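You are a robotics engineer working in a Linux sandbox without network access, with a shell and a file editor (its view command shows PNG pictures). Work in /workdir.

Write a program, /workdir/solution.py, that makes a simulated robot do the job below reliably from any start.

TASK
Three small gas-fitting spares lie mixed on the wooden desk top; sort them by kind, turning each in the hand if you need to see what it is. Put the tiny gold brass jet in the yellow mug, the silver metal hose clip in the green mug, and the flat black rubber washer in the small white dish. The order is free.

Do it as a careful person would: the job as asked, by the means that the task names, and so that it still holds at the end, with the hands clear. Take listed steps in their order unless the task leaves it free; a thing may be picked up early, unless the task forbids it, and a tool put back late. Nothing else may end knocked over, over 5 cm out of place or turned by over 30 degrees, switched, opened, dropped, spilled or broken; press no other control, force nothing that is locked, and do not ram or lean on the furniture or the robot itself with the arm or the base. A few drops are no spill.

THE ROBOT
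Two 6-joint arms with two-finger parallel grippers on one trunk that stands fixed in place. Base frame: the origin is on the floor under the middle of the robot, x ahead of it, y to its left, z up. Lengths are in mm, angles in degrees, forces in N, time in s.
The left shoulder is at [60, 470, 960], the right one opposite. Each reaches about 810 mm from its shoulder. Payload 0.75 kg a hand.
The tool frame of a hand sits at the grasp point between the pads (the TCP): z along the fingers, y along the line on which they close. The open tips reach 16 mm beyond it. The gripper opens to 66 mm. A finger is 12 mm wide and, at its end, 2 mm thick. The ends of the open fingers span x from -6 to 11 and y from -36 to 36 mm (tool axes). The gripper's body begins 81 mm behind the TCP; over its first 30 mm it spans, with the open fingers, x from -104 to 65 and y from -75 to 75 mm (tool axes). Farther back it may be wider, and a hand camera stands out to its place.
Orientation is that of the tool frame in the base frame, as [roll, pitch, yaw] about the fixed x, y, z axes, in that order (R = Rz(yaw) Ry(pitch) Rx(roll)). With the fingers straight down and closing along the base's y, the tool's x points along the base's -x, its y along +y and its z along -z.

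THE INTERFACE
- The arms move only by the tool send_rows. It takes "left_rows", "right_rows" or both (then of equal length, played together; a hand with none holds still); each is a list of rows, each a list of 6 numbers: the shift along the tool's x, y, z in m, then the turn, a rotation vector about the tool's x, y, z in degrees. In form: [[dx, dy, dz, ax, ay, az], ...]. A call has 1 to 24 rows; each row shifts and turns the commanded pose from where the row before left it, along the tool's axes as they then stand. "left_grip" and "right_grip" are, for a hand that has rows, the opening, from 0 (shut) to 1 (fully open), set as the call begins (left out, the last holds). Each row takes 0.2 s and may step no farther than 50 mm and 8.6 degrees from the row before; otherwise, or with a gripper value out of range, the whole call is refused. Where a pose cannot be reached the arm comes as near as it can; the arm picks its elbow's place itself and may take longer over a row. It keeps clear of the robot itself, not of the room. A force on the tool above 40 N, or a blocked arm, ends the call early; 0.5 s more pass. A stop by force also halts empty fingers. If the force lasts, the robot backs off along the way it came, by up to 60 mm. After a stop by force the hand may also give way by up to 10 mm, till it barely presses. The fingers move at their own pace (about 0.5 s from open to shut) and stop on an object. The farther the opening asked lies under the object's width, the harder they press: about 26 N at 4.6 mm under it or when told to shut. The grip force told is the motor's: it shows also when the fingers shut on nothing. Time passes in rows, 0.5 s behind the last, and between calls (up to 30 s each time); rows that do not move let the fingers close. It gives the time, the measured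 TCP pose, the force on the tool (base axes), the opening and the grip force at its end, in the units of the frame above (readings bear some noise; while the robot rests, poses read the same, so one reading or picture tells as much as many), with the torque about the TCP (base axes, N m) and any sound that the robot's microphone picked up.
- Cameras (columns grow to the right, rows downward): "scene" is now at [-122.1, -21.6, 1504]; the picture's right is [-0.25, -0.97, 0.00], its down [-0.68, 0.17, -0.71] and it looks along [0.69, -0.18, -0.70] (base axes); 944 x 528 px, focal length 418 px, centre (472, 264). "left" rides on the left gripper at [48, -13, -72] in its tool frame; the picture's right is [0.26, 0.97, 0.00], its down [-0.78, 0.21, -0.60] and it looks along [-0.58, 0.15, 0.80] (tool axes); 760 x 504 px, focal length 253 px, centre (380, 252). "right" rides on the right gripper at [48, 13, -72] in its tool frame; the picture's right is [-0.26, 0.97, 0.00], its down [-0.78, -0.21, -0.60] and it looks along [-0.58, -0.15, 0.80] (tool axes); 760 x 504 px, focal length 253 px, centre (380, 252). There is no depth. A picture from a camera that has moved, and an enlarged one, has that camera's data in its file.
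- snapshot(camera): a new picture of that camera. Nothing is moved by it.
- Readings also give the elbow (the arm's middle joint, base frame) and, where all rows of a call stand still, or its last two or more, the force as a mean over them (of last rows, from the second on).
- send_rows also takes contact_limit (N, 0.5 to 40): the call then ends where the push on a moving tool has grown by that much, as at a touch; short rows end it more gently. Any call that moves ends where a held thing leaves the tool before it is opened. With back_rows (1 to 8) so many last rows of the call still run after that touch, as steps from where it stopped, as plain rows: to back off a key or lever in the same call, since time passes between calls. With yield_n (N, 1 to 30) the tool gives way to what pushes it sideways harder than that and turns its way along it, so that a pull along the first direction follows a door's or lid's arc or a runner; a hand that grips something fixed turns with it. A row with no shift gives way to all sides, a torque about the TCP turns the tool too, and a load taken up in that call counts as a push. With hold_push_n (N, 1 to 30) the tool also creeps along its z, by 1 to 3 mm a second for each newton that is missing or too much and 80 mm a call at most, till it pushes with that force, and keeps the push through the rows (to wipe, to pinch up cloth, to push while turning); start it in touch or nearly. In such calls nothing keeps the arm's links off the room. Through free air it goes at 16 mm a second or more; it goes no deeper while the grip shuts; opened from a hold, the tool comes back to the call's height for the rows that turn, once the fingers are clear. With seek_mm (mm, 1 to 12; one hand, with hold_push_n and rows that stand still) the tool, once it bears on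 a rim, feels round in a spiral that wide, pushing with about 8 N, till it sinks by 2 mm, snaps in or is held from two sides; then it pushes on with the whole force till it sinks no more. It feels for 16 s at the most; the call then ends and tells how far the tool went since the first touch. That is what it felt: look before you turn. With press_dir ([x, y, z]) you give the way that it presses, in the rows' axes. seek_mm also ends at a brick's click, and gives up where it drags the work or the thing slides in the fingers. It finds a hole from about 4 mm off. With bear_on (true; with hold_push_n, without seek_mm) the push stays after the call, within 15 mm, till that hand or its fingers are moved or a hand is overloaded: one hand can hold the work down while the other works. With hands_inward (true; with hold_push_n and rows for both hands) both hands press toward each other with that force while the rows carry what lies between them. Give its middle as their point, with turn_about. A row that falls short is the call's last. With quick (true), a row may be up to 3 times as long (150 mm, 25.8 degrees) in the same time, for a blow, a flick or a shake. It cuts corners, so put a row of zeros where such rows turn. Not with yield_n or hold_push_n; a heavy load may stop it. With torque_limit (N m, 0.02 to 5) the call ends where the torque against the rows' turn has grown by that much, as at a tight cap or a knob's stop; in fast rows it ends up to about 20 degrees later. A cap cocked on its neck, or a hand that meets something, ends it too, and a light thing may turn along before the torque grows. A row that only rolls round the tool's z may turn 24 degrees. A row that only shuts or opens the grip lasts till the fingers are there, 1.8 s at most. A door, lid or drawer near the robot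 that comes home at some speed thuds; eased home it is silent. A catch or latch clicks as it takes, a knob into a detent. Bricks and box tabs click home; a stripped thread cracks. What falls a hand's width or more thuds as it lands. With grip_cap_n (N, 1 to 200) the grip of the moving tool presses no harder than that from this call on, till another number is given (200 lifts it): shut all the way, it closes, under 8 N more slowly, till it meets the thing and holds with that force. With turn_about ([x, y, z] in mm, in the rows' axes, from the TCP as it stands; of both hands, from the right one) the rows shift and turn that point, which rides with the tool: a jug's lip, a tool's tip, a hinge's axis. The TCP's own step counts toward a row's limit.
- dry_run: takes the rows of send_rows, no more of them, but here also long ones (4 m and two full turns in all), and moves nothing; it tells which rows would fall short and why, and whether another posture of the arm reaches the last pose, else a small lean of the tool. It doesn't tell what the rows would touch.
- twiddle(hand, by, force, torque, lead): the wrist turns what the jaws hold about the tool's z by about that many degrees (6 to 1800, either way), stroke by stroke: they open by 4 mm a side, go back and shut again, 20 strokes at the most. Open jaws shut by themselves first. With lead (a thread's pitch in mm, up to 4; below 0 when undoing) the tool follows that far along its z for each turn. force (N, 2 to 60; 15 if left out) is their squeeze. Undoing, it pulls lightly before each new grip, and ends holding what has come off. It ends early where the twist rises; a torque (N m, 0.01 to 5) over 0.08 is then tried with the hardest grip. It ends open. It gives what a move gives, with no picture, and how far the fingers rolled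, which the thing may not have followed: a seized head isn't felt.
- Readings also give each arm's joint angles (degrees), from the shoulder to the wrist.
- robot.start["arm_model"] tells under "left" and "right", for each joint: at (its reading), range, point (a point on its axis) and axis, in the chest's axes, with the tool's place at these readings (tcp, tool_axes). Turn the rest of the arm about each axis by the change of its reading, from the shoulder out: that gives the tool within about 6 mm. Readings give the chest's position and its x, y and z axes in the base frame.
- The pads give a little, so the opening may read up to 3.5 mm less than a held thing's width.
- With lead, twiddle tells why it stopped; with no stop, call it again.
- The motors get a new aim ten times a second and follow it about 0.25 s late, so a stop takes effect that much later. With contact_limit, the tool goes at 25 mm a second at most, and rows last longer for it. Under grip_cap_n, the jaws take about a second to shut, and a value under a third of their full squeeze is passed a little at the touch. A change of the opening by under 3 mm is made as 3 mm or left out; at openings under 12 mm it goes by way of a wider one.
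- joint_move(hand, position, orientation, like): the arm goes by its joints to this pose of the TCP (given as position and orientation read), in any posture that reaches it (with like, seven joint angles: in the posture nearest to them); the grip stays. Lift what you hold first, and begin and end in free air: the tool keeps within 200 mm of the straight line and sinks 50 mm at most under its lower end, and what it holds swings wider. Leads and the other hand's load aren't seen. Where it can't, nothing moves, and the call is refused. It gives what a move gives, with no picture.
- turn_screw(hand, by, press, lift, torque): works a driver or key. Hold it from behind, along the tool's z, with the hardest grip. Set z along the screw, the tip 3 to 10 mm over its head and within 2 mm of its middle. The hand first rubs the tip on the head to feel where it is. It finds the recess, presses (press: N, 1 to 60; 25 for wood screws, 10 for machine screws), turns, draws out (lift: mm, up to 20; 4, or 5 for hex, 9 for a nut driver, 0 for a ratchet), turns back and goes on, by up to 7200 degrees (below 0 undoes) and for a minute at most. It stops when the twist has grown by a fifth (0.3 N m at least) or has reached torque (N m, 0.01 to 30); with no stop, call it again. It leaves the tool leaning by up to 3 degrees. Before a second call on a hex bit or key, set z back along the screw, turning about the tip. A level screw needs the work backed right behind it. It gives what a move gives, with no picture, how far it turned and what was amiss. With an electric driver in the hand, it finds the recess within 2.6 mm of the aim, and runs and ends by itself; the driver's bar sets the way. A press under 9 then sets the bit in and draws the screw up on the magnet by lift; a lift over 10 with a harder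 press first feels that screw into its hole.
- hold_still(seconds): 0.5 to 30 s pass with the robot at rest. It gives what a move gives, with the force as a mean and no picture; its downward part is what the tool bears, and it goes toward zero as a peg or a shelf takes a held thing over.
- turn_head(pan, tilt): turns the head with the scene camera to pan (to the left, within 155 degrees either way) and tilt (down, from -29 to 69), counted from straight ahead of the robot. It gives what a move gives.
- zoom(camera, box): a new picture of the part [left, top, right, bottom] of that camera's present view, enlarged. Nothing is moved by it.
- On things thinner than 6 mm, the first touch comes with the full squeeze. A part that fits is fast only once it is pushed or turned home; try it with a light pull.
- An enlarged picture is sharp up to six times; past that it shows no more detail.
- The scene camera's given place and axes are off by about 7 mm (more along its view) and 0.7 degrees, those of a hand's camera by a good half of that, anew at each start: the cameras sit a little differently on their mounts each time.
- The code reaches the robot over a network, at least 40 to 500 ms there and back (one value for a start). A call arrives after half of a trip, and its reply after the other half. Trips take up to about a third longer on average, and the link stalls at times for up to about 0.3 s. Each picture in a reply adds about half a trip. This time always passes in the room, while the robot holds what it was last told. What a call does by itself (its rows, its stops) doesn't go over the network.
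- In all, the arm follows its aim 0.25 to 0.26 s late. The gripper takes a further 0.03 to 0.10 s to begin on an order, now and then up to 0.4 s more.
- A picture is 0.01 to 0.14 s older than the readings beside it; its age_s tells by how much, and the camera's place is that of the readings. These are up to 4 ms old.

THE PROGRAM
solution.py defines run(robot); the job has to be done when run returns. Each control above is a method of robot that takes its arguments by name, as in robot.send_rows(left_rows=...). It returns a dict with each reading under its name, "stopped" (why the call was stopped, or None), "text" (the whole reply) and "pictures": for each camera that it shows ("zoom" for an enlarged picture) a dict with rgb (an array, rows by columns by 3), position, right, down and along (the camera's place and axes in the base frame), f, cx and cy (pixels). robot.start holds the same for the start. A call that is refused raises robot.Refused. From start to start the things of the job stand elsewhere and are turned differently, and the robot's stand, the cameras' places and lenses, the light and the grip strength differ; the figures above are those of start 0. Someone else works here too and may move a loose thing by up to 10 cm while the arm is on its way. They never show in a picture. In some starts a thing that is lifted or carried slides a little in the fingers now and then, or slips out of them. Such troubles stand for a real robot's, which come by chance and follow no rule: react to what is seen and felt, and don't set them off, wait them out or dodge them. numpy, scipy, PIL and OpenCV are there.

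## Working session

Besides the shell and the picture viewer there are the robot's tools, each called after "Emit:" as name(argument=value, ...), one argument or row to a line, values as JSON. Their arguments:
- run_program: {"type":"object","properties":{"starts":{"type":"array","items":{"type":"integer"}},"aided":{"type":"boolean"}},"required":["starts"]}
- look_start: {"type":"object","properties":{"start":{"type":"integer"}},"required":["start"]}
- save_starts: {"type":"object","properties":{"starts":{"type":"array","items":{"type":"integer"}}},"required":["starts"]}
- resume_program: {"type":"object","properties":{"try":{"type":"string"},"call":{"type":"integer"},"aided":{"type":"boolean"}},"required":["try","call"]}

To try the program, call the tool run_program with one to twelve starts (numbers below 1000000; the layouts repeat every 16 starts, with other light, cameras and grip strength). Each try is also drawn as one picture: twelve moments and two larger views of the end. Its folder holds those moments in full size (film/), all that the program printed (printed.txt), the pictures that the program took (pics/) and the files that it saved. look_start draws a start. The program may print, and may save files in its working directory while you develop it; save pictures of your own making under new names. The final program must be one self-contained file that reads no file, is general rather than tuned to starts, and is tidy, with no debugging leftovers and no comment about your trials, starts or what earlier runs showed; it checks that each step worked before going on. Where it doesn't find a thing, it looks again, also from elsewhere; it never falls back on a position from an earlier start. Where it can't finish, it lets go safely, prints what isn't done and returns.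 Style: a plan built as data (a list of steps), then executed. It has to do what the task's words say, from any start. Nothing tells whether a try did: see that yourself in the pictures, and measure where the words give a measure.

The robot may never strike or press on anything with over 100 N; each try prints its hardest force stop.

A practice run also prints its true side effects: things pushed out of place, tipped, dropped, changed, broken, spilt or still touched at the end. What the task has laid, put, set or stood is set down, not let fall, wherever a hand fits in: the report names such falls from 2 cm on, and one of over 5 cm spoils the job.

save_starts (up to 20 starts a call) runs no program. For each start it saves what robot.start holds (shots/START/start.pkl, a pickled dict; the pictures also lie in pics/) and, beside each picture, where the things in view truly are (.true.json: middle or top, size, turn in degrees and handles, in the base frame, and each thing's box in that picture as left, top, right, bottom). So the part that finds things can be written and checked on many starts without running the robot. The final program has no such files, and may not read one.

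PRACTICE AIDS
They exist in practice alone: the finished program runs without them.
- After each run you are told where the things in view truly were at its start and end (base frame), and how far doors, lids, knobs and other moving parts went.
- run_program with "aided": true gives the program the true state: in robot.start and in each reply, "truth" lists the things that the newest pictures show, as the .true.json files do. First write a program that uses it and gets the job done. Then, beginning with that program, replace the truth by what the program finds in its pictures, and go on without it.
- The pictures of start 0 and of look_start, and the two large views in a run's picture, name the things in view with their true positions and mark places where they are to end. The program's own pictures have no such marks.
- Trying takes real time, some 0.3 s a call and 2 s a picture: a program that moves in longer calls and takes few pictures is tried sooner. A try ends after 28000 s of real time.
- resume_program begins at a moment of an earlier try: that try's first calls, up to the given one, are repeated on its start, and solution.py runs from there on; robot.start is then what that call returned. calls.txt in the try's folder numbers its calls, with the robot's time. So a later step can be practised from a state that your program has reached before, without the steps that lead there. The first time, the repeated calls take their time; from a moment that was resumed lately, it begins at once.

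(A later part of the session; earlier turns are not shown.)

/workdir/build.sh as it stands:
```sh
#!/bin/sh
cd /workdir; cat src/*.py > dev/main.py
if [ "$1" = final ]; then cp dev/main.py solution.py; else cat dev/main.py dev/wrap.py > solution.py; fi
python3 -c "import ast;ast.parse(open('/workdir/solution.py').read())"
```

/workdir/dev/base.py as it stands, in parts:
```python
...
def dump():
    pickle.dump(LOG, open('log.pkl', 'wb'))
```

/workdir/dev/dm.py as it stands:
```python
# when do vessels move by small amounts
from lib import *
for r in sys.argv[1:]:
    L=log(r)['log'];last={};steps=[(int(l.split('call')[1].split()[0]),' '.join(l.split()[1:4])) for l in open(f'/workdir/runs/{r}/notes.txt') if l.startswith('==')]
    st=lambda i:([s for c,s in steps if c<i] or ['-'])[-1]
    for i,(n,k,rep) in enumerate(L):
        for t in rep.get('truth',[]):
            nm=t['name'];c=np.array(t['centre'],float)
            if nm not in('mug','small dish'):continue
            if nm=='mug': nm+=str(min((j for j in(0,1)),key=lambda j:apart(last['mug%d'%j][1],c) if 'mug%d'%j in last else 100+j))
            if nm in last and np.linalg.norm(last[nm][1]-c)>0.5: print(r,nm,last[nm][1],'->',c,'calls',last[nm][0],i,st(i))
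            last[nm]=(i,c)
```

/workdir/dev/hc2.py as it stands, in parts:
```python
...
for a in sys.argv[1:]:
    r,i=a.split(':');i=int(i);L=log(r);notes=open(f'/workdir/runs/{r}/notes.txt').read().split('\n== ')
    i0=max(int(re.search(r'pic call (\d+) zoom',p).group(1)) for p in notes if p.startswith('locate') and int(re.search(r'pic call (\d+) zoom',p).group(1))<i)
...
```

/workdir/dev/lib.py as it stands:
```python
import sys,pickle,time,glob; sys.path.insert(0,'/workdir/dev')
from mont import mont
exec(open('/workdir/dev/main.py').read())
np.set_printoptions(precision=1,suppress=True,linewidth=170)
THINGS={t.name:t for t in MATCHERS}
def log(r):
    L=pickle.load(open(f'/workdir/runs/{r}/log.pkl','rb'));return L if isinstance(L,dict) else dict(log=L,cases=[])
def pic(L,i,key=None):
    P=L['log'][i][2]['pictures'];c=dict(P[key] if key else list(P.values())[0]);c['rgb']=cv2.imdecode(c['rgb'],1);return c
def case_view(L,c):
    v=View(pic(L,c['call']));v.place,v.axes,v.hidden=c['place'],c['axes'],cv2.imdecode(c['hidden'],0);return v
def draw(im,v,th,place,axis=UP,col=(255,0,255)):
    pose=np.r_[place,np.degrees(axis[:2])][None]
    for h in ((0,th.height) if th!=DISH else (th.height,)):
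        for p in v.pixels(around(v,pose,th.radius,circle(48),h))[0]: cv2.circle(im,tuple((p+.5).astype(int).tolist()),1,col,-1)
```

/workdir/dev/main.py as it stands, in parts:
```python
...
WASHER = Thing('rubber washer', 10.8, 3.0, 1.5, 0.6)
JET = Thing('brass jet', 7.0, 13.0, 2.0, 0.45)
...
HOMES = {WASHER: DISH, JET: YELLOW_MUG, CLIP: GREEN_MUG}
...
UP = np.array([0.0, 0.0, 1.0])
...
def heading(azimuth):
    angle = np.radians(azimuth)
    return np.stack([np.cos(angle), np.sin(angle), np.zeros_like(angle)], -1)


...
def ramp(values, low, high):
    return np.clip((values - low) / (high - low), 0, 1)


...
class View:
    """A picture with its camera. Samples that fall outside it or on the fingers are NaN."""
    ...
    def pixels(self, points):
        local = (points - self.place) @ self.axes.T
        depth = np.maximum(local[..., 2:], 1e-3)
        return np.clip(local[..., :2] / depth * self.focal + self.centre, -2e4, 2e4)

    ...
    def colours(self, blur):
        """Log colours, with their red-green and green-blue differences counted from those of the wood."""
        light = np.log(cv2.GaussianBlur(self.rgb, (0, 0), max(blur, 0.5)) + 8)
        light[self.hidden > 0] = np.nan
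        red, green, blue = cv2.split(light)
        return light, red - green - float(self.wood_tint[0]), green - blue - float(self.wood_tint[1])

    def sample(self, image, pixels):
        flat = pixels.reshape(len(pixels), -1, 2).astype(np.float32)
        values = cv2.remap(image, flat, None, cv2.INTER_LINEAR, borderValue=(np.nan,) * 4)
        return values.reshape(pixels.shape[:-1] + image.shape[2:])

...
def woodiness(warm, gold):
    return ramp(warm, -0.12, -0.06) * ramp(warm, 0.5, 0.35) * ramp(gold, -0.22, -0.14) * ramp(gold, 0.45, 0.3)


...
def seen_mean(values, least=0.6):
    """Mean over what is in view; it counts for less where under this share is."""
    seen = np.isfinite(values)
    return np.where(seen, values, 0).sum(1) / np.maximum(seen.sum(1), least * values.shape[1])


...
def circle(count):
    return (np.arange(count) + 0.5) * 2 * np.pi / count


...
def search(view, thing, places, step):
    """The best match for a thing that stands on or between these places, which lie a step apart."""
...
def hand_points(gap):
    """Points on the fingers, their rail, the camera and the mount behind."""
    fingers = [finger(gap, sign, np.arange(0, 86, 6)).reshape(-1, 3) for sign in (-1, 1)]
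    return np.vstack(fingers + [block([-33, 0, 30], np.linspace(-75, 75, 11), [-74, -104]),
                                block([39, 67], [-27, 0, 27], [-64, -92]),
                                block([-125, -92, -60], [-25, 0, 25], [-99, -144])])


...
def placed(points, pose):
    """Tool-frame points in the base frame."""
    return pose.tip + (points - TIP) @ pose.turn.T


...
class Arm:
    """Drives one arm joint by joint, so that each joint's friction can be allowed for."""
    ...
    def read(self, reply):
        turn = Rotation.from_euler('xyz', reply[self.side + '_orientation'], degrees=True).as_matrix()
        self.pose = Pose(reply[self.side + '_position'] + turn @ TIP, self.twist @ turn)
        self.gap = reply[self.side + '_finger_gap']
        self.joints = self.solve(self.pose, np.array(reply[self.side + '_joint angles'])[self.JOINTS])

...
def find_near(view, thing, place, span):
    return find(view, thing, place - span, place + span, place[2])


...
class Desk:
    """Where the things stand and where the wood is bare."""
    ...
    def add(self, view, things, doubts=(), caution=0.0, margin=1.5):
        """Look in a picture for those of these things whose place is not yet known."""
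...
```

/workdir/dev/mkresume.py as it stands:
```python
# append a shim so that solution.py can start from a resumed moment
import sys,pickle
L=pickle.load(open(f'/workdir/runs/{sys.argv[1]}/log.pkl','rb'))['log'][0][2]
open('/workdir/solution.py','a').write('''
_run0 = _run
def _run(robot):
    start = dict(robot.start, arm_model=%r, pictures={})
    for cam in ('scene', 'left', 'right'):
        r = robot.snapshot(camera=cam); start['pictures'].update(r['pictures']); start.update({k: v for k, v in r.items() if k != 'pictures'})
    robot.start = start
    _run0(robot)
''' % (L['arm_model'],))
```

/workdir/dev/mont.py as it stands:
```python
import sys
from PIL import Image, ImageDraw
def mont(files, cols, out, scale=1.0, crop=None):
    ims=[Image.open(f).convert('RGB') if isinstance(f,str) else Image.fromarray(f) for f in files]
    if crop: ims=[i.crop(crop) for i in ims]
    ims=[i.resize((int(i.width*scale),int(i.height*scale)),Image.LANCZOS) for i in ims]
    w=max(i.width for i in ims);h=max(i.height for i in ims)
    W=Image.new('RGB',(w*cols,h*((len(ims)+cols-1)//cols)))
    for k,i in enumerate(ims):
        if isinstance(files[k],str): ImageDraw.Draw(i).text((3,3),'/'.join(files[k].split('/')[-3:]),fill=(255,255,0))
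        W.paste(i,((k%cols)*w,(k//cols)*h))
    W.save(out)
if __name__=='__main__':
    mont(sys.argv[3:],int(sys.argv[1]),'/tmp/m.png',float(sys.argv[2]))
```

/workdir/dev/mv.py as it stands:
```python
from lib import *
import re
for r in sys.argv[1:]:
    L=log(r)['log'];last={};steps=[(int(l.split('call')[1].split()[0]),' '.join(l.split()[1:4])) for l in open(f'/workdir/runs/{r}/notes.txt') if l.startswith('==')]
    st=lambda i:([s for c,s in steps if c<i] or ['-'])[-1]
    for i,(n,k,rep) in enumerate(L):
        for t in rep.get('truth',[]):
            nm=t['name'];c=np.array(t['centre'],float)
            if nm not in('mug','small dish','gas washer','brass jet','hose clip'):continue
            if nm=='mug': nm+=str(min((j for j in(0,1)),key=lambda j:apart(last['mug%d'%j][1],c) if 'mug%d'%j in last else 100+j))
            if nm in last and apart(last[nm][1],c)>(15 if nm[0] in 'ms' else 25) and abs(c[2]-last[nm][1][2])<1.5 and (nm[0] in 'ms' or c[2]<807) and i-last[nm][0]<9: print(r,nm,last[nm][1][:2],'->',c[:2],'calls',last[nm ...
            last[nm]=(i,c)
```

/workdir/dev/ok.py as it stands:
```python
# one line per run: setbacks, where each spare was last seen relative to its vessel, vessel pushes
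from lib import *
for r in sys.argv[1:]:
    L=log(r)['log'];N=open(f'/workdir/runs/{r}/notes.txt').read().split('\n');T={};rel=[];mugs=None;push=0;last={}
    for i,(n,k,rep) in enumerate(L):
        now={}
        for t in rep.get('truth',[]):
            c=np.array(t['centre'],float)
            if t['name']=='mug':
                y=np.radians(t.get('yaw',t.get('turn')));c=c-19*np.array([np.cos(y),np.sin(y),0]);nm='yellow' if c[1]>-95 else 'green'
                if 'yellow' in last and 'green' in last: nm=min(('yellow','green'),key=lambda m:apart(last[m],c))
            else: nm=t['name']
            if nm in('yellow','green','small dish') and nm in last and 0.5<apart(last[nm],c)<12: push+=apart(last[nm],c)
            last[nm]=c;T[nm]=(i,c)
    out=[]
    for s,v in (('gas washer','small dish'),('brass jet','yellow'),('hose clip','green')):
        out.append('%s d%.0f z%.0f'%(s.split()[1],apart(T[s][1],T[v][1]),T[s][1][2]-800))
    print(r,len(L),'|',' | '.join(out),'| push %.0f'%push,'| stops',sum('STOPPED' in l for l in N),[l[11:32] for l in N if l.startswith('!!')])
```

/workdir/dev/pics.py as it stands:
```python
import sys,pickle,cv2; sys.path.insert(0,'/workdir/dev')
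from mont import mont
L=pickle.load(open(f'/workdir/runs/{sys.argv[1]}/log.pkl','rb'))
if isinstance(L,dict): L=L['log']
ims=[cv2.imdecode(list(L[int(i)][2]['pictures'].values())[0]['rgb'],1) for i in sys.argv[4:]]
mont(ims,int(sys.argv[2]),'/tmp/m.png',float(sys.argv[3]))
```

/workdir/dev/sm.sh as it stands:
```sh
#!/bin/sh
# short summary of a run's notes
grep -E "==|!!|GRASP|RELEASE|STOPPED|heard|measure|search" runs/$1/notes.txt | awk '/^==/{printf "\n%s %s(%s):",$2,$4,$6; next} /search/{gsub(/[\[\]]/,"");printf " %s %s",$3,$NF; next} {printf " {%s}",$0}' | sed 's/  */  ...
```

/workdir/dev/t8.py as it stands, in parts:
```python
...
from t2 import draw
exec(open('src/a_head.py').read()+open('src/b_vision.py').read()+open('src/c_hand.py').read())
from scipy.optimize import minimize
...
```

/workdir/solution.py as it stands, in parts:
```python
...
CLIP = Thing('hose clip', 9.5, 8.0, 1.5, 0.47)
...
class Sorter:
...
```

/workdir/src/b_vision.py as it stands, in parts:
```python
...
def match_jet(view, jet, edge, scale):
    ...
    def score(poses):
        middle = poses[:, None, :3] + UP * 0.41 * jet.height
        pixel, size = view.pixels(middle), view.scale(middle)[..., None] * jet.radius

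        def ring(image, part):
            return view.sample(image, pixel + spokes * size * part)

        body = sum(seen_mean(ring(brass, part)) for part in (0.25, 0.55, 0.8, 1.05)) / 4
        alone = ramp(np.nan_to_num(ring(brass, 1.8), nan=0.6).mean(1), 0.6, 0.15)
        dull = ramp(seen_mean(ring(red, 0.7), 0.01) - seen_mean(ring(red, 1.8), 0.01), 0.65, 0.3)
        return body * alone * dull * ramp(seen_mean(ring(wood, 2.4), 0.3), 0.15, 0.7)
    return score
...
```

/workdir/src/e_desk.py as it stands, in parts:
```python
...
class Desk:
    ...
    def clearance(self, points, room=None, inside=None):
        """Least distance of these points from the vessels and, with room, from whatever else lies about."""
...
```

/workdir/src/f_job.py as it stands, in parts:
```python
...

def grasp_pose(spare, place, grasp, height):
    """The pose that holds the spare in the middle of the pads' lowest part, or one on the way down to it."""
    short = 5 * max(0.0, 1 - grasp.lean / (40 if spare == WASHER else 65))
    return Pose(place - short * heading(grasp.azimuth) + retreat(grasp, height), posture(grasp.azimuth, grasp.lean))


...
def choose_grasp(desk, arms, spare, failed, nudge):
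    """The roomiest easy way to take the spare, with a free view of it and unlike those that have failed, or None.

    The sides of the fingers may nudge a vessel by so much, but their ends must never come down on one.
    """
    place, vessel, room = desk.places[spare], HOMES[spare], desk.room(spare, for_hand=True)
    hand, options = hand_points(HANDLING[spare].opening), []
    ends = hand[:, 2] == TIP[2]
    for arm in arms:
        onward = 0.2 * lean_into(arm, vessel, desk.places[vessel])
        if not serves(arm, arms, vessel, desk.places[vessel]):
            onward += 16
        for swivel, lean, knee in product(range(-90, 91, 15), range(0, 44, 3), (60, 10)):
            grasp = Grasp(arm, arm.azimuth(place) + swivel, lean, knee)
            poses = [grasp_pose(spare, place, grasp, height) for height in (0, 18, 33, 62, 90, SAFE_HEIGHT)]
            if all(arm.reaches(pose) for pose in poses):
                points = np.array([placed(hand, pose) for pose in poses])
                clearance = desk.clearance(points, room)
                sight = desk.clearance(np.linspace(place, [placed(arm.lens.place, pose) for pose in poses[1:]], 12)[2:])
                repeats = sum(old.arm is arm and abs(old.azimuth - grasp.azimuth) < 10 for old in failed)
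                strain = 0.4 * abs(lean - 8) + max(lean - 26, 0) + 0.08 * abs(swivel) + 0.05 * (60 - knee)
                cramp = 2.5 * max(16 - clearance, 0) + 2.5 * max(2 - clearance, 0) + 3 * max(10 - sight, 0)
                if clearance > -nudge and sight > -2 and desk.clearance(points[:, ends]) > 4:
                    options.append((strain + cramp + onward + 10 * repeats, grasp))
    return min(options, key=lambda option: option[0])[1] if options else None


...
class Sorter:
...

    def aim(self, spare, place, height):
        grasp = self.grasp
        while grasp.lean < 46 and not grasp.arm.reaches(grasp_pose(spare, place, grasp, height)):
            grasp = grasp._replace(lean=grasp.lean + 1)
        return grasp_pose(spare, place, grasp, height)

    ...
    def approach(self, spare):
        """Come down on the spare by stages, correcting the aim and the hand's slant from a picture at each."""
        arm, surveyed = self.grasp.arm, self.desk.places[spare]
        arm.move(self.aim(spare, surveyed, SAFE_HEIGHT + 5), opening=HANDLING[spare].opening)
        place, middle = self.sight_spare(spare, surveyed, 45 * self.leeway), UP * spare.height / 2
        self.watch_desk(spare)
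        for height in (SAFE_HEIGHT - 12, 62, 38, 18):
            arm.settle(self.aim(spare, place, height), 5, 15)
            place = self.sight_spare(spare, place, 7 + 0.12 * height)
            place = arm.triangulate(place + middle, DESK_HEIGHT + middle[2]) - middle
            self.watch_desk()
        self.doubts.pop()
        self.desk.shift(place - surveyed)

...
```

```bash
cd /workdir; dev/sm.sh 026_start173 | cut -c1-250 | head -32; cd dev; python3 ok.py $(ls ../runs | grep ^026_); python3 mv.py 026_start173; python3 dm.py 026_start173; grep "pic call" ../runs/026_start173/notes.txt | awk '{print $3}' | tr '\n' ' '
```

```text
free_hands washer(0):
locate washer(4): dish 0.95 mug 0.86 mug 0.83 washer 0.96 jet 0.75 clip 0.78 washer 0.00 { GRASP right swivel -30 lean 24 knee 60 clear 16.9 handles [0, 0]}
approach washer(7): washer 0.95 washer 0.96 washer 0.95 washer 0.94 washer 0.96 washer 0.95
land washer(22): washer 0.96
grip washer(30):
carry washer(33): dish 0.80 mug 0.04 mug 0.00 { RELEASE lean 37 entry [ 0. 0. 43.5] deep [ 0. 0. 19.5]} dish 0.78 { measure white dish [498. 67.8 798. ] [ 0.5 -0.5] 0.76}
put washer(36):
confirm washer(41): washer 0.92
free_hands jet(42):
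locate jet(44): dish 0.95 mug 0.86 mug 0.83 washer 0.25 jet 0.75 clip 0.78 washer 0.00 { GRASP right swivel -45 lean 9 knee 60 clear 16.4 handles [0, 0]}
approach jet(45): jet 0.76 {!! SETBACK something on the desk was moved}
free_hands clip(48):
locate clip(50): dish 0.95 mug 0.86 mug 0.81 washer 0.32 jet 0.75 clip 0.78 washer 0.00 { GRASP right swivel 0 lean 9 knee 60 clear 40.0 handles [0, -5]}
approach clip(51): clip 0.74 washer 0.35 clip 0.79 washer 0.00 clip 0.76 washer 0.42 clip 0.75 washer 0.28 clip 0.82 washer 0.13 clip 0.86 washer 0.34
land clip(66): clip 0.88 washer 0.00
grip clip(74):
carry clip(76): dish 0.95 mug 0.17 mug 0.03 { RELEASE lean 20 entry [ -6.9 -4.3 109. ] deep [ 4.9 3. 71. ]} mug 0.78 { measure green mug [ 549.7 -159.9 799.5] [0.6 0.2] 0.77}
put clip(79):
confirm clip(84):
inspect -(85): dish 0.95 mug 0.86 mug 0.80 washer 0.28 jet 0.75 clip 0.43
tidy -(88):
free_hands jet(88):
locate jet(88): dish 0.95 mug 0.86 mug 0.81 washer 0.31 jet 0.74 clip 0.45 { GRASP right swivel -60 lean 27 knee 60 clear 15.6 handles [0, 0]}
approach jet(89): jet 0.80 jet 0.75 jet 0.81 jet 0.81 jet 0.79 jet 0.82
land jet(104): jet 0.75 jet 0.72
grip jet(121): {!! SETBACK the fingers did not close on it}
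inspect -(123): dish 0.95 mug 0.86 mug 0.81 washer 0.30 jet 0.67 clip 0.47
tidy -(127):
free_hands jet(127):
locate jet(127): dish 0.95 mug 0.86 mug 0.81 washer 0.32 jet 0.67 clip 0.46 { GRASP none, nudge 14.0} {!! SETBACK the hand had no room to take it}
inspect -(128): dish 0.95 mug 0.86 mug 0.81 washer 0.32 jet 0.67 clip 0.46
026_start161 128 | washer d1 z5 | jet d9 z13 | clip d10 z11 | push 0 | stops 0 []
026_start162 152 | washer d3 z5 | jet d11 z12 | clip d9 z11 | push 0 | stops 0 ['the hand camera does ']
026_start163 153 | washer d3 z5 | jet d5 z13 | clip d9 z11 | push 0 | stops 0 ['the hand camera does ']
026_start164 130 | washer d3 z5 | jet d17 z13 | clip d13 z11 | push 0 | stops 0 []
026_start165 127 | washer d1 z5 | jet d16 z12 | clip d7 z11 | push 0 | stops 0 []
026_start166 141 | washer d6 z5 | jet d8 z13 | clip d8 z11 | push 0 | stops 0 []
026_start167 133 | washer d1 z5 | jet d24 z14 | clip d17 z11 | push 0 | stops 0 []
026_start168 133 | washer d3 z5 | jet d4 z12 | clip d11 z11 | push 0 | stops 0 []
026_start169 189 | washer d1 z5 | jet d25 z12 | clip d23 z11 | push 0 | stops 0 ['it was put down for t']
026_start171 143 | washer d1 z5 | jet d21 z13 | clip d7 z11 | push 0 | stops 0 []
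026_start173 142 | washer d3 z5 | jet d119 z7 | clip d13 z11 | push 0 | stops 0 ['something on the desk', 'the fingers did not c', 'the hand had no room ', 'the hand had no room ', 'the hand had no room ', 'the hand had no room ', 'the hand had no room ', 'the hand had no room ', 'the hand had no room ']
026_start175 133 | washer d4 z5 | jet d23 z14 | clip d13 z11 | push 2 | stops 0 ['something on the desk']
026_start173 mug1 [ 598. -150.] -> [ 569. -160.] calls 45 46 locate brass jet | approach brass jet
026_start173 mug1 [ 598. -150.  847.] -> [ 569. -160.  847.] calls 45 46 approach brass jet
6 7 9 10 12 13 15 16 18 19 21 22 30 31 34 36 42 45 47 48 51 53 54 56 57 59 60 62 63 65 66 74 75 77 79 88 89 91 92 94 95 97 98 100 101 103 104 112 121 122 127 128 129 130 131 132 133 134 135 136 137 138 139 140 141 
```

```bash
cd /workdir/dev; awk '/== land brass jet call 104/,/== inspect/' ../runs/026_start173/notes.txt | cut -c1-150; python3 - <<'E'
from lib import *
L=log('026_start173')['log']
for i in range(100,128):
    r=L[i][2];j=[t for t in r.get('truth',[]) if t['name']=='brass jet']
    print(i,L[i][0],r['right_finger_gap'],[(t['centre'],t['yaw'],t['tilt'],t['size']) for t in j][:1])
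E
python3 pics.py 026_start173 3 0.6 91 100 103 112 121 127
```

```text
== land brass jet call 104 t 132.6
  move#105 r to [ 497.9 -129.3  811.2] d [-0.2  0.1 -6.8] off [-0.6 -0.2 -0.6] rot [-0.1  0.3  0.1] gap 30.1 F [0.1 0.7 5.8] lag [-0.13 -0.48  0.25 -0
  move#106 r to [ 497.9 -129.3  807.7] d [ 0.6  0.2 -2.9] off [ 0.4 -0.7 -0.5] rot [ 0.1 -0.2  0.1] gap 30.1 F [3.7 4.7 5.6] lag [-0.12 -0.35 -0.15 -0
  move#107 r to [ 497.9 -129.3  804.2] d [-0.4  0.7 -3. ] off [-1.2 -0.2 -0.6] rot [-0.   0.3 -0.4] gap 30.1 F [ -8.9 -11.8   2.4] lag [ 0.14 -0.54 -0
  move#108 r to [ 497.9 -129.3  800.7] d [ 1.2  0.2 -2.9] off [-0.3  1.1  0.5] rot [ 0.2 -0.4 -0.1] gap 30.1 F [5.2 3.2 5.3] lag [ 0.02 -0.35  0.03 -0
  move#109 r to [ 497.9 -129.3  797.2] d [ 0.3 -1.1 -4. ] off [-0.4  1.   2.6] rot [ 0.2 -0.1 -0. ] gap 30.4 F [-14.4 -12.5   8. ] lag [-0.31 -0.16 -0
  move#110 r to [ 497.9 -129.3  793.7] d [ 0.4 -1.  -6.1] off [0.9 2.3 6.3] rot [ 0.6 -0.4  0.1] gap 30.7 F [-14.7 -10.5  10. ] lag [-0.28  0.17 -0.62
  move#111 r to [ 497.9 -129.3  797.1] d [-0.9 -2.3 -3. ] off [1.2 0.5 2.9] rot [ 0.  -0.3  0. ] gap 29.8 F [-8.2 -7.7  4.6] lag [-0.22 -0.31 -0.37  0
  TOUCH 800.0
  [pic call 112 zoom]
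  lens [ 5.3 -1.5 -0.8] 0.52
  search brass jet [ 497.1 -129.4  800. ] 0.75
  move#113 r to [ 499.1 -128.8  806. ] d [0. 0. 6.] off [-1.  -1.2 -2.4] rot [-0.4  0.2 -0.2] gap 30.1 F [ 0.   0.9 -9.9] lag [-0.24 -3.08 -0.54 -0.02
  move#114 r to [ 494.4 -128.2  805. ] d [-3.8  1.8  1.4] off [ 0.7  0.4 -1.9] rot [-0.1  0.2  0. ] gap 30.1 F [17.6 17.4 -5.4] lag [ 0.23 -3.25  0.76
  move#115 r to [ 494.4 -128.2  805. ] d [-0.7 -0.4  1.9] off [-0.5 -0.1 -0.4] rot [ 0.1 -0.2 -0.1] gap 30.1 F [16.9 17.  -6. ] lag [ 0.15 -3.01  0.23
  move#116 r to [ 494.4 -128.2  801.5] d [ 0.5  0.1 -3.1] off [ 0.3 -0.1  0.2] rot [0.3 0.  0.1] gap 30.1 F [-14.9 -16.2   3.3] lag [-0.09 -0.34 -0.77
  move#117 r to [ 494.4 -128.2  798. ] d [-0.3  0.1 -3.7] off [0.8 0.7 2. ] rot [ 0.1 -0.2  0. ] gap 30.4 F [-15.1 -17.8   5.4] lag [ 0.14 -0.37 -0.41
  move#118 r to [ 494.4 -128.2  794.5] d [-0.8 -0.7 -5.5] off [1.  1.  5.4] rot [-0.2 -0.5  0.5] gap 30.7 F [-3.1 -2.6  9.9] lag [ 0.01 -0.01  0.41  0
  move#119 r to [ 494.4 -128.2  791. ] d [-1.  -1.  -8.9] off [1.2 1.1 8.8] rot [-0.1 -0.5  0.6] gap 31.0 F [-2.2  1.3 14. ] lag [-0.34  0.38  0.38  0
  move#120 r to [ 494.4 -128.2  796.8] d [-1.2 -1.1 -3. ] off [0.5 0.5 3.2] rot [-0.1 -0.2  0.2] gap 30.1 F [-13.9 -13.5   4.2] lag [-0.28 -0.2  -0.51
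  TOUCH 800.0
  [pic call 121 zoom]
  lens [ 5.5 -1.4 -1.5] 0.56
  search brass jet [ 496.4 -129.3  800. ] 0.72
== grip brass jet call 121 t 154.1
  [pic call 122 zoom]
  CHANGE 54
!! SETBACK the fingers did not close on it
== inspect - - call 123 t 155.6Traceback (most recent call last):
  File "<stdin>", line 5, in <module>
KeyError: 'right_finger_gap'
```

View /tmp/m.png

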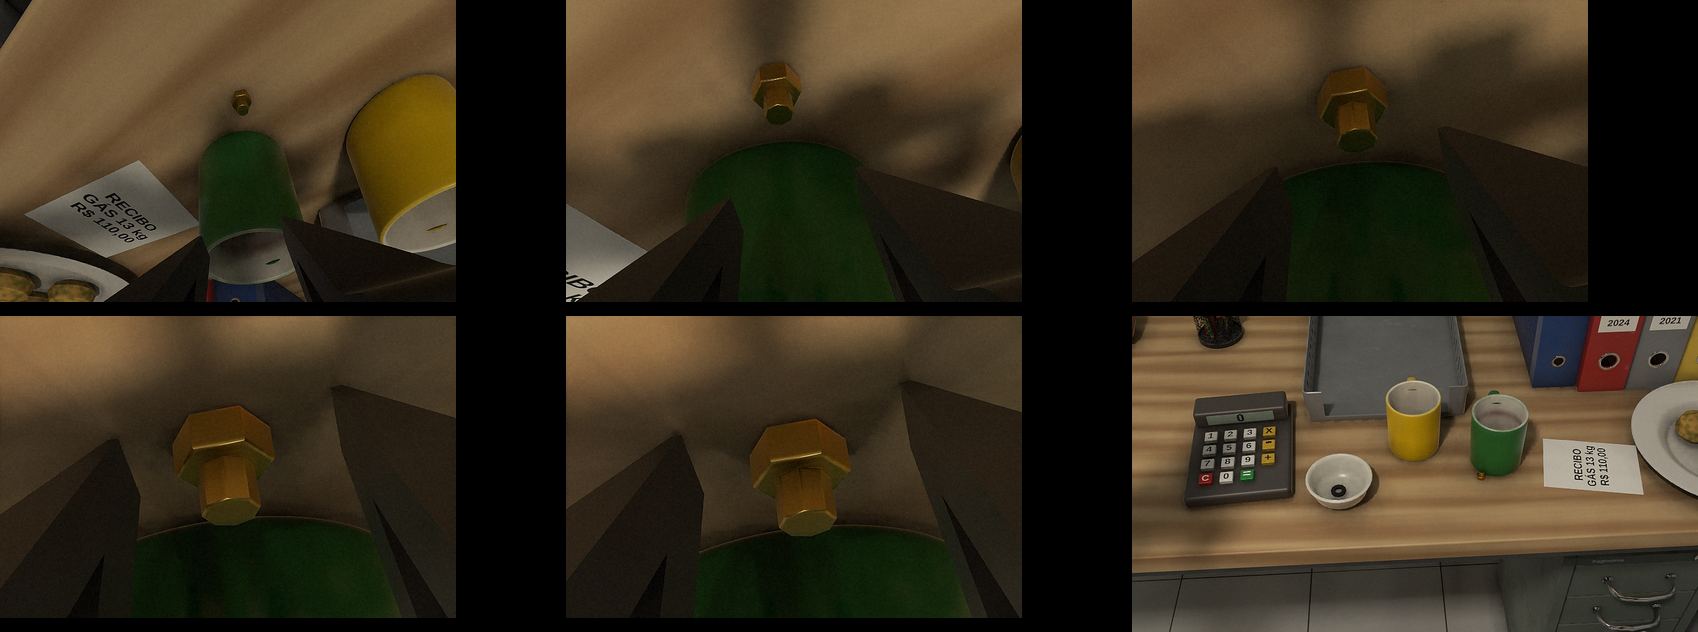

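```bash
cd /workdir/dev; python3 - <<'E'
from lib import *
L=log('026_start173')['log']
for i in range(118,129):
    r=L[i][2];j=[t for t in r.get('truth',[]) if t['name']=='brass jet']
    print(i,L[i][0],{k:v for k,v in L[i][1].items() if 'grip' in k},r.get('right_finger_gap'),r.get('right_grasp_force'),r.get('right_position'),[(t['centre'],t['yaw'],t['tilt'],t['size']) for t in j][:1], r.get('stopped'))
print(L[123][2]['text'][:900])
E
grep -h -A0 "GRASP" ../runs/02[0-6]_*/notes.txt | head -0; python3 - <<'E'
import glob,re
# jet grips: lean, gap
out=[]
for f in sorted(glob.glob('/workdir/runs/0[12]*_*/notes.txt')):
    t=open(f).read().split('\n== ');lean=None
    for k,s in enumerate(t):
        if s.startswith('locate brass'):
            m=re.search(r'lean (\d+)',s); lean=int(m.group(1)) if m else None
        if s.startswith('grip brass'):
            ok='SETBACK' not in s
            g=re.findall(r'gap ([\d.]+)',t[k+1]) if ok and k+1<len(t) else []
            out.append((lean,ok,g[:1],f.split('/')[3]))
import collections
c=collections.defaultdict(list)
for l,ok,g,r in out: c[l].append(g[0] if g else ('ok' if ok else 'FAIL '+r))
for l in sorted(c,key=lambda x:x or 0): print(l,len(c[l]),' '.join(c[l]))
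E
```

```text
118 send_rows {} 30.7 1.7 [494.3, -127.1, 817.3] [([501.0, -128.0, 806.0], -25.0, 0, [12.0, 14.0, 13.0])] None
119 send_rows {} 31.0 2.8 [494.5, -127.0, 817.2] [([501.0, -128.0, 806.0], -25.0, 0, [12.0, 14.0, 13.0])] None
120 send_rows {} 30.1 0.3 [493.9, -127.6, 817.4] [([501.0, -128.0, 806.0], -25.0, 0, [12.0, 14.0, 13.0])] None
121 zoom {} None None None [([501.0, -128.0, 806.0], -25.0, 0, [12.0, 14.0, 13.0])] None
122 zoom {} None None None [([501.0, -128.0, 806.0], -25.0, 0, [12.0, 14.0, 13.0])] None
123 send_rows {'right_grip': 0.0, 'grip_cap_n': 200.0} 0.0 22.2 [494.0, -127.8, 817.4] [([516.0, -134.0, 807.0], -22.0, 0, [12.0, 14.0, 13.0])] None
124 send_rows {} 0.0 21.9 [493.5, -130.0, 857.4] [([516.0, -134.0, 807.0], -22.0, 0, [12.0, 14.0, 13.0])] None
125 send_rows {} 0.0 22.1 [492.2, -130.9, 954.8] [([516.0, -134.0, 807.0], -22.0, 0, [12.0, 14.0, 13.0])] None
126 send_rows {} 0.0 22.6 [262.1, -337.4, 1096.1] [([516.0, -134.0, 807.0], -22.0, 0, [12.0, 14.0, 13.0])] None
127 zoom {} None None None [([516.0, -134.0, 807.0], -22.0, 0, [12.0, 14.0, 13.0])] None
128 zoom {} None None None [([516.0, -134.0, 807.0], -22.0, 0, [12.0, 14.0, 13.0])] None
time_s: 155.6
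left_position: [265.8, 335.1, 1087.6]
left_orientation: [-180.0, -0.8, 146.7]
left_ft_force: [0.9, -0.3, 0.3]
left_mean force: [0.09, -0.18, 0.21]
left_moment: [-0.01, 0.02, -0.01]
left_finger_gap: 65.9
left_grasp_force: 0.0
left_joint angles: [33.2, -20.6, 0.0, 105.7, 0.0, 95.7, -0.1]
left_elbow: [17.9, 496.9, 1262.1]
right_position: [494.0, -127.8, 817.4]
right_orientation: [178.8, 26.7, 155.0]
right_ft_force: [-8.5, -8.1, 5.6]
right_mean force: [-10.0, -9.59, 5.24]
right_moment: [0.23, -0.11, 0.2]
right_finger_gap: 0.0
right_grasp_force: 22.2
right_joint angles: [47.0, 43.5, 0.0, 74.5, -30.5, 56.0, 87.7]
right_elbow: [229.9, -286.9, 1136.9]
right joints allow a turn about the tool's z of: [80.0, -260.0]
chest position: [-0.1, 0.0, 960.1]
chest axes: [[1.0, 0.0, 0.0001], [0.0, 1.0, 0.0], [-0.0001, 0.0, 1.0]]
head pan, tilt: [-3.2, 46.2]
9 42 10.9 12.4 10.8 10.8 12.4 10.8 10.8 12.0 11.0 12.2 11.0 10.5 10.7 11.0 10.8 10.8 10.8 11.1 10.9 12.4 12.2 10.9 10.9 10.8 12.3 12.2 10.9 10.8 10.6 10.8 10.8 10.9 12.3 12.3 10.8 10.8 12.3 10.9 11.1 10.8 10.8 10.9
12 11 10.8 10.6 10.8 10.8 10.7 10.7 10.8 10.9 10.8 10.9 10.8
15 7 10.8 10.8 10.9 12.1 10.8 10.8 12.0
18 6 10.8 10.8 12.2 10.7 12.0 10.7
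21 5 10.6 10.8 10.6 10.6 10.5
24 4 10.7 10.7 10.8 10.5
27 2 10.6 FAIL 026_start173
30 1 10.4
```

```bash
cd /workdir/dev; cat > jb.py <<'E'
# bias of the jet's estimate at the last landing picture, from the true box
from lib import *
import re
def model(place,yaw):
    h=place+7*heading(yaw+30+np.arange(0,360,60.));s=place+3.6*heading(np.arange(0,360,30.))
    return np.vstack([h,h+6.5*UP,s+13*UP])
out=[]
for r in sorted(glob.glob('/workdir/runs/02[0126]_*')):
    r=r.split('/')[-1];N=open(f'/workdir/runs/{r}/notes.txt').read();L=log(r)
    for m in re.finditer(r'== grip brass jet call (\d+)',N):
        k=int(m.group(1));cs=[c for c in L['cases'] if c['thing']=='brass jet' and c['call']<=k]
        lean=int(re.findall(r'GRASP .* lean (\d+)',N[:m.start()])[-1])
        c=cs[-1];rep=L['log'][c['call']][2];t=[t for t in rep.get('truth',[]) if t['name']=='brass jet']
        if not t: continue
        out.append((r,lean,c,t[0],pic(L,c['call'])))
pickle.dump(out,open('/tmp/jb.pkl','wb'))
print(len(out),out[0][3])
ims=[]
for r,lean,c,t,p in sorted(out,key=lambda o:-o[1])[:20]:
    v=View(p);v.place,v.axes=c['place'],c['axes'];im=np.clip(255*(v.rgb/255)**0.7,0,255).astype(np.uint8)
    for q in v.pixels(model(c['found'],t['yaw'])): cv2.circle(im,tuple(q.astype(int).tolist()),3,(255,0,255),-1)
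    u=v.pixels(c['found']+5*UP).astype(int);im=cv2.copyMakeBorder(im,200,200,200,200,0)[u[1]:u[1]+400,u[0]:u[0]+400].copy()
    cv2.putText(im,'%s %d'%(r[9:],lean),(5,30),0,1,(255,255,0),2);ims.append(im)
mont(ims,5,'/tmp/m.png',0.7)
E
python3 jb.py
```

```text
51 {'name': 'brass jet', 'centre': [478.0, -11.0, 806.0], 'size': [12.0, 14.0, 13.0], 'yaw': -26.0, 'tilt': 0, 'foot_top_z': [800.0, 813.0]}
```

View /tmp/m.png

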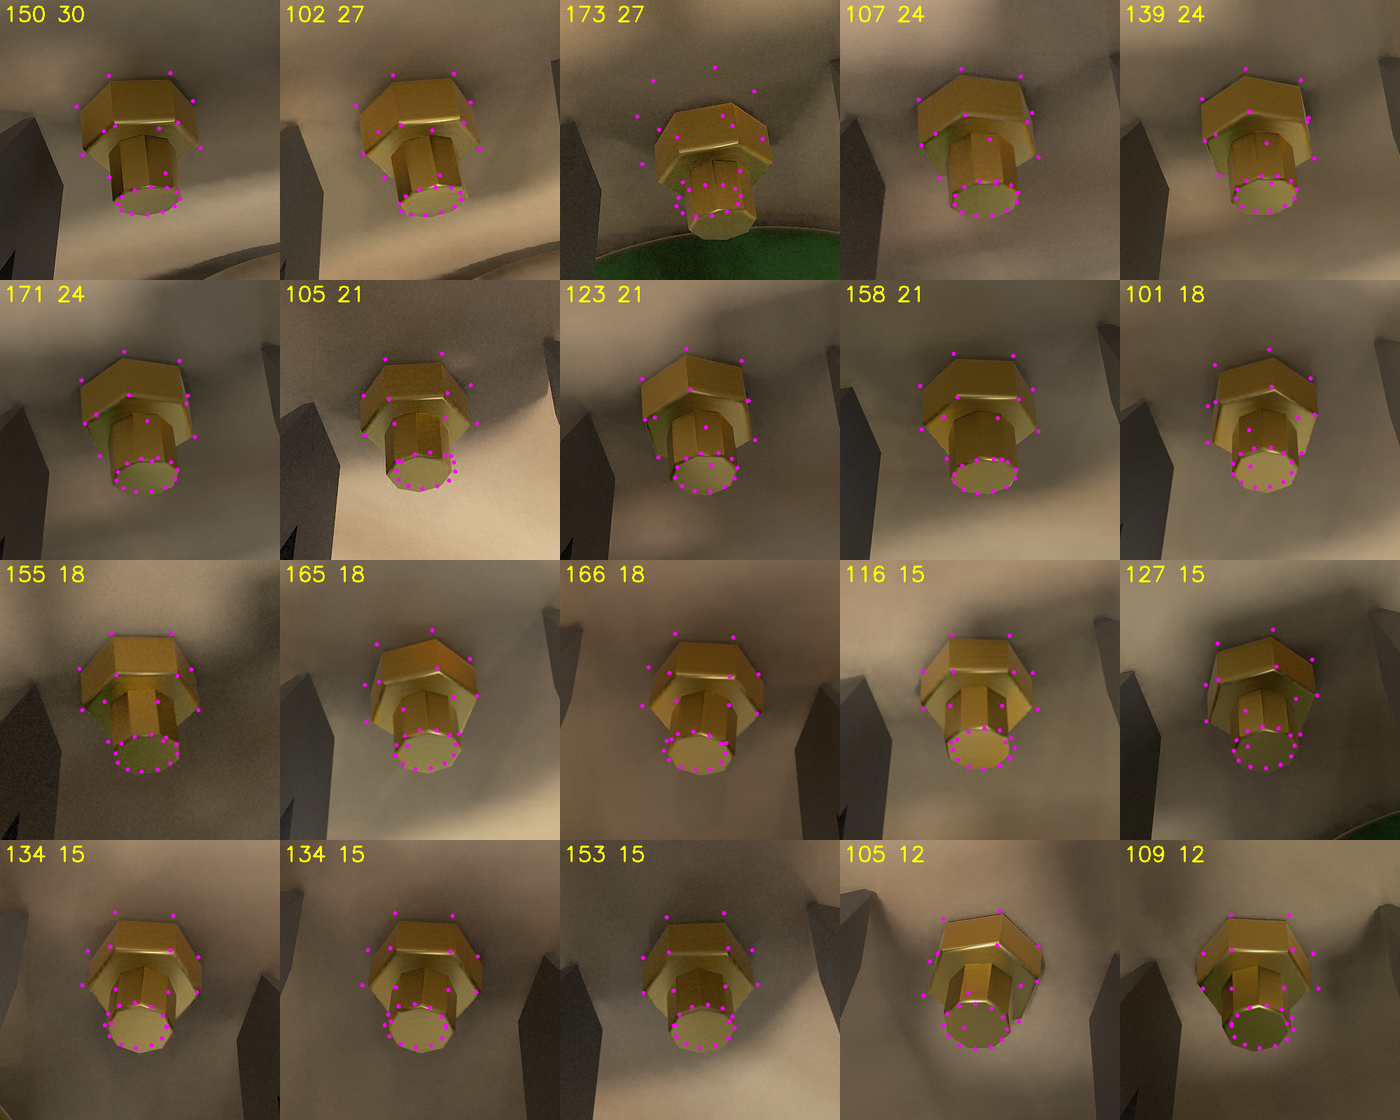

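```bash
cd /workdir/dev; cat > jb2.py <<'E'
from lib import *
L=log('026_start173');c=[c for c in L['cases'] if c['call']==121][-1];view=case_view(L,c);jet=JET
scale=float(view.scale(c['found']));light,warm,gold=view.colours(0.35*2*scale)
brass = ramp(gold, 0.1, 0.45) * ramp(warm, -0.3, -0.15)
wood, red = woodiness(warm, gold), light[..., 0].copy()
spokes = np.stack([np.cos(circle(16)), np.sin(circle(16))], -1)
poses=c['found']+np.arange(-2,11,2.)[:,None]*heading(-25)+1.5*heading(65)
middle = poses[:, None, :3] + UP * 0.41 * jet.height
pixel, size = view.pixels(middle), view.scale(middle)[..., None] * jet.radius
ring=lambda image,part:view.sample(image, pixel + spokes * size * part)
np.set_printoptions(precision=2)
print(sum(seen_mean(ring(brass, part)) for part in (0.25, 0.55, 0.8, 1.05)) / 4)
print(np.nan_to_num(ring(brass, 1.8), nan=0.6).mean(1), np.isnan(ring(brass,1.8)).mean(1))
print(seen_mean(ring(red, 0.7), 0.01) - seen_mean(ring(red, 1.8), 0.01))
print(seen_mean(ring(wood, 2.4), 0.3), np.isnan(ring(wood,2.4)).mean(1))
mont([np.dstack([np.nan_to_num(x,nan=.5)*255]*3).astype(np.uint8) for x in (brass,wood)],2,'/tmp/m.png',0.6)
E
python3 jb2.py
```

```text
[0.66 0.72 0.78 0.81 0.86 0.84 0.78]
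[0.   0.   0.   0.   0.   0.01 0.  ] [0. 0. 0. 0. 0. 0. 0.]
[0.12 0.29 0.43 0.5  0.53 0.55 0.55]
[0.67 0.64 0.57 0.5  0.55 0.52 0.5 ] [0.25 0.31 0.38 0.38 0.31 0.25 0.25]
```

```bash
cd /workdir/dev; cat fc.py; cat r2.py | head -30; ls ../runs | sed 's/_start.*//' | uniq -c | tr '\n' ' '
```

```text
from lib import *
NAME={'hose clip':'hose clip','brass jet':'brass jet','rubber washer':'gas washer'}
T,F={},{}
for r in sys.argv[1:]:
    L=log(r)
    for c in L['cases']:
        n,k,rep=L['log'][c['call']]
        if c['thing'] in NAME and k.get('camera')=='scene' and c['found'] is not None and c['high'][0]-c['low'][0]>150:
            t=[t for t in rep.get('truth',[]) if t['name']==NAME[c['thing']]]
            d=apart(c['found'],t[0]['centre']) if t else 999
            (T if d<30 else F).setdefault(c['thing'],[]).append((round(c['match'],2),r[:3]+r[9:],c['call'],*c['found'][:2].round().astype(int).tolist()))
for k in NAME:
    print(k,'\n false',*sorted(F[k])[::-1][:8],'\n true',*sorted(T[k])[:6])
# whole survey on logged overview pictures: what is found, against truth
from lib import *
import warnings;warnings.simplefilter('ignore')
from multiprocessing import Pool
NAMES={'hose clip':'hose clip','brass jet':'brass jet','rubber washer':'gas washer'}
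_s=search;S=[]
def search(v,t,p,st):
    r=_s(v,t,p,st);S.append((t.name,r,len(p)));return r
import lib;lib.search=search
def job(r):
    L=log(r);out=[];T={};calls={c['call'] for c in L['cases'] if c['thing']=='brass jet' and c['high'][0]-c['low'][0]>300};seen=set()
    for i,(n,k,rep) in enumerate(L['log']):
        T.update({t['name']:np.array(t['centre'],float) for t in rep.get('truth',[])})
        if i not in calls or k['camera']!='scene' or k['box'][2]-k['box'][0]<300: continue
        now={t['name']:np.array(t['centre'],float) for t in rep.get('truth',[])}
        key=tuple(tuple((now.get(n,np.zeros(3))//8).astype(int)) for n in NAMES.values())
        if key in seen: continue
        seen.add(key);v=View(pic(L,i));d=Desk(v,800.);S.clear();d.add(v,HOMES,caution=0.1)
        for nm,s,n in S:
            if n<2000 or s.place is None: continue
            t=now.get(NAMES[nm]);on=t is not None and t[2]<808 and not (nm[0]=='r' and 803<t[2]<809)
            out.append((nm,on,on and apart(t,s.place)<25,round(s.match,2),r[1:].replace('_start','s'),i,s.place[:2].astype(int).tolist()))
    return out
if __name__=='__main__':
    R=sum(Pool(4).map(job,sys.argv[1:]),[])
    for nm in NAMES:
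        print(nm,'true',len([x for x in R if x[0]==nm and x[2]]),sorted([x[3:6] for x in R if x[0]==nm and x[2]])[:5]);print('   false',sorted([x[3:] for x in R if x[0]==nm and not x[2]])[::-1][:5])
      1 002       1 003       1 004       1 005       2 006       1 007       2 008       2 009       4 010       2 011       4 012       5 013       2 014       6 015       1 016       1 017       2 018       2 019      12 020      12 021      12 022       1 023       1 024       1 025      12 026 
```

```bash
cd /workdir/dev; cat > jb3.py <<'E'
from lib import *
import warnings;warnings.simplefilter('ignore')
from multiprocessing import Pool
cv2.setNumThreads(1)
def terms(view,place):
    jet=JET;scale=float(view.scale(place));light,warm,gold=view.colours(0.35*2*scale)
    brass = ramp(gold, 0.1, 0.45) * ramp(warm, -0.3, -0.15)
    wood, red = woodiness(warm, gold), light[..., 0].copy()
    spokes = np.stack([np.cos(circle(16)), np.sin(circle(16))], -1)
    middle = place[None,None] + UP * 0.41 * jet.height
    pixel, size = view.pixels(middle), view.scale(middle)[..., None] * jet.radius
    ring=lambda image,part:view.sample(image, pixel + spokes * size * part)
    inner=seen_mean(ring(red, 0.7), 0.01)[0]
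    return [sum(seen_mean(ring(brass, part)) for part in (0.25, 0.55, 0.8, 1.05))[0] / 4,np.nan_to_num(ring(brass, 1.8), nan=0.6).mean(),
      inner-seen_mean(ring(red, 1.8), 0.01)[0],inner-np.nanmax(ring(red,1.8)),inner-np.nanmax(ring(red,2.4)),seen_mean(ring(wood, 2.4), 0.3)[0]]
def job(r):
    L=log(r);out=[]
    for c in L['cases']:
        if c['thing']=='brass jet' and c['match']>0.45 and L['log'][c['call']][1].get('camera')!='scene':
            out.append((terms(case_view(L,c),c['found']),r,c['call']))
    return out
if __name__=='__main__':
    R=sum(Pool(2).map(job,[r.split('/')[-1] for r in sorted(glob.glob('/workdir/runs/02[0126]_*'))]),[])
    T=np.array([x[0] for x in R]);np.set_printoptions(precision=2)
    print(len(T));print(np.percentile(T,[0,1,5,25,50,75,95,99,100],axis=0))
    for i in np.argsort(-T[:,2])[:6]: print(R[i][1:],T[i])
    L=log('026_start173');c=[c for c in L['cases'] if c['call']==121][-1];print(np.array(terms(case_view(L,c),c['found']+6*heading(-25)+1.5*heading(65))))
E
python3 jb3.py
```

```text
337
[[ 0.65  0.   -0.56 -0.89 -0.95  0.69]
 [ 0.65  0.   -0.53 -0.79 -0.86  0.83]
 [ 0.67  0.   -0.51 -0.69 -0.76  1.  ]
 [ 0.72  0.   -0.42 -0.57 -0.63  1.  ]
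 [ 0.76  0.   -0.32 -0.49 -0.55  1.  ]
 [ 0.8   0.   -0.09 -0.41 -0.48  1.  ]
 [ 0.85  0.04  0.13 -0.1  -0.38  1.  ]
 [ 0.86  0.08  0.28  0.01 -0.24  1.  ]
 [ 0.87  0.11  0.3   0.14 -0.21  1.  ]]
('026_start173', 121) [ 0.73  0.04  0.3  -0.21 -0.58  0.69]
('020_start108', 61) [ 0.74  0.    0.3   0.02 -0.5   1.  ]
('026_start173', 112) [ 0.74  0.08  0.29 -0.37 -0.63  0.75]
('022_start156', 87) [ 0.79  0.04  0.28  0.14 -0.21  1.  ]
('021_start134', 67) [ 0.81  0.    0.27 -0.07 -0.3   1.  ]
('026_start164', 78) [ 0.87  0.08  0.23  0.04 -0.23  1.  ]
[ 0.86  0.    0.53 -0.   -0.14  0.55]
```

```bash
cd /workdir; R=$(ls runs | grep -E '^02[0126]_'); (cd dev; OMP_NUM_THREADS=1 python3 r2.py $R | grep -A1 "^brass"); python3 - <<'E'
def sub(f,a,b):
    t=open(f).read(); assert t.count(a)==1,(f,a,t.count(a)); open(f,'w').write(t.replace(a,b))
sub('src/b_vision.py','''        dull = ramp(seen_mean(ring(red, 0.7), 0.01) - seen_mean(ring(red, 1.8), 0.01), 0.65, 0.3)
        return body * alone * dull * ramp(seen_mean(ring(wood, 2.4), 0.3), 0.15, 0.7)''','''        dull = ramp(seen_mean(ring(red, 0.7), 0.01) - np.nan_to_num(ring(red, 2.4)).max(1), 0.3, 0.0)
        return body * alone * dull * ramp(seen_mean(ring(wood, 2.4), 0.3), 0.15, 0.55)''')
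sub('src/f_job.py','desk.clearance(points[:, ends]) > 4','desk.clearance(points[2:, ends]) > 4')
E
./build.sh; cd dev; OMP_NUM_THREADS=1 python3 r2.py $R | grep -A1 "^brass"
```

```text
brass jet true 79 [(0.67, '26s173', 127), (0.68, '26s169', 7), (0.68, '26s169', 58), (0.68, '26s169', 106), (0.69, '26s169', 147)]
   false [(0.78, '20s107', 48, [585, -115]), (0.77, '20s107', 7, [585, -115]), (0.21, '26s171', 102, [575, -45]), (0.21, '26s161', 87, [571, -90]), (0.21, '22s158', 138, [583, -88])]
brass jet true 79 [(0.67, '26s173', 127), (0.68, '26s169', 7), (0.68, '26s169', 58), (0.68, '26s169', 106), (0.69, '26s169', 147)]
   false [(0.78, '20s107', 48, [585, -115]), (0.77, '20s107', 7, [585, -115]), (0.21, '26s171', 102, [575, -45]), (0.21, '26s161', 87, [571, -90]), (0.21, '22s158', 138, [583, -88])]
```

```bash
cd /workdir; python3 - <<'E'
import re
def sub(f,a,b):
    t=open(f).read(); assert t.count(a)>=1,(f,a,t.count(a)); open(f,'w').write(t.replace(a,b))
F='src/f_job.py'
sub(F,"    short = 5 * max(0.0, 1 - grasp.lean / (40 if spare == WASHER else 65))\n","    short = 5 * max(0.0, 1 - grasp.lean / 40)\n")
sub(F,"grasp_pose(spare, ","grasp_pose(")
sub(F,"self.aim(spare, ","self.aim(")
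sub(F,"def aim(self, spare, ","def aim(self, ")
sub(F,"holds the spare in the middle","holds a spare in the middle")
sub('dev/wrap.py',"grasp_pose(spare, ","grasp_pose(")
E
./build.sh; grep -n "aim(\|grasp_pose(" dev/main.py; cd dev; python3 - <<'E'
from lib import *
L=log('026_start173')
for k in (112,121):
    c=[c for c in L['cases'] if c['call']==k][-1];v=case_view(L,c);print(c['found'],find_near(v,JET,c['found'],9))
class R: pass
st=dict(L['log'][0][2]);st['pictures']={k:pic(L,0,k) for k in st['pictures']};R.start=st
arms=[Arm(R,s) for s in ('left','right')];v=View(pic(L,128));d=Desk(v,800.);d.add(v,HOMES,caution=.1);print({k.name:p for k,p in d.places.items()})
g=choose_grasp(d,arms,JET,[],14);print(g and (g.arm.side,g[1:]))
P=np.array([placed(hand_points(30),grasp_pose(d.places[JET],g,h)) for h in (0,18,33,62,90)]);print([round(d.clearance(p),1) for p in P])
E
```

```text
918:def grasp_pose(place, grasp, height):
948:            poses = [grasp_pose(place, grasp, height) for height in (0, 18, 33, 62, 90, SAFE_HEIGHT)]
1103:    def aim(self, place, height):
1105:        while grasp.lean < 46 and not grasp.arm.reaches(grasp_pose(place, grasp, height)):
1107:        return grasp_pose(place, grasp, height)
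1119:        arm.move(self.aim(surveyed, SAFE_HEIGHT + 5), opening=HANDLING[spare].opening)
1123:            arm.settle(self.aim(place, height), 5, 15)
1135:            above = self.aim(place, height)
1143:            error = (self.aim(place, 0).tip - arm.pose.tip) @ rotation([0, 0, self.grasp.azimuth])
[ 497.1 -129.4  800. ] [ 502.  -131.6  800. ]
[ 496.4 -129.3  800. ] [ 502.3 -131.7  800. ]
{'white dish': array([499. ,  58.1, 800. ]), 'yellow mug': array([592.9, -52.1, 800. ]), 'green mug': array([ 554.9, -171.3,  800. ]), 'brass jet': array([ 519.1, -148.8,  800. ])}
('right', (-25.02513336437005, 27, 10))
[0.3, 2.6, 9.7, 23.7, 37.2]
```

```bash
cd /workdir; python3 dev/mkresume.py 026_start173; cat >> solution.py <<'E'
_init = Sorter.__init__
def _i(s, robot): _init(s, robot); s.sorted |= {WASHER, CLIP}
Sorter.__init__ = _i
E
```

```text
(no output)
```

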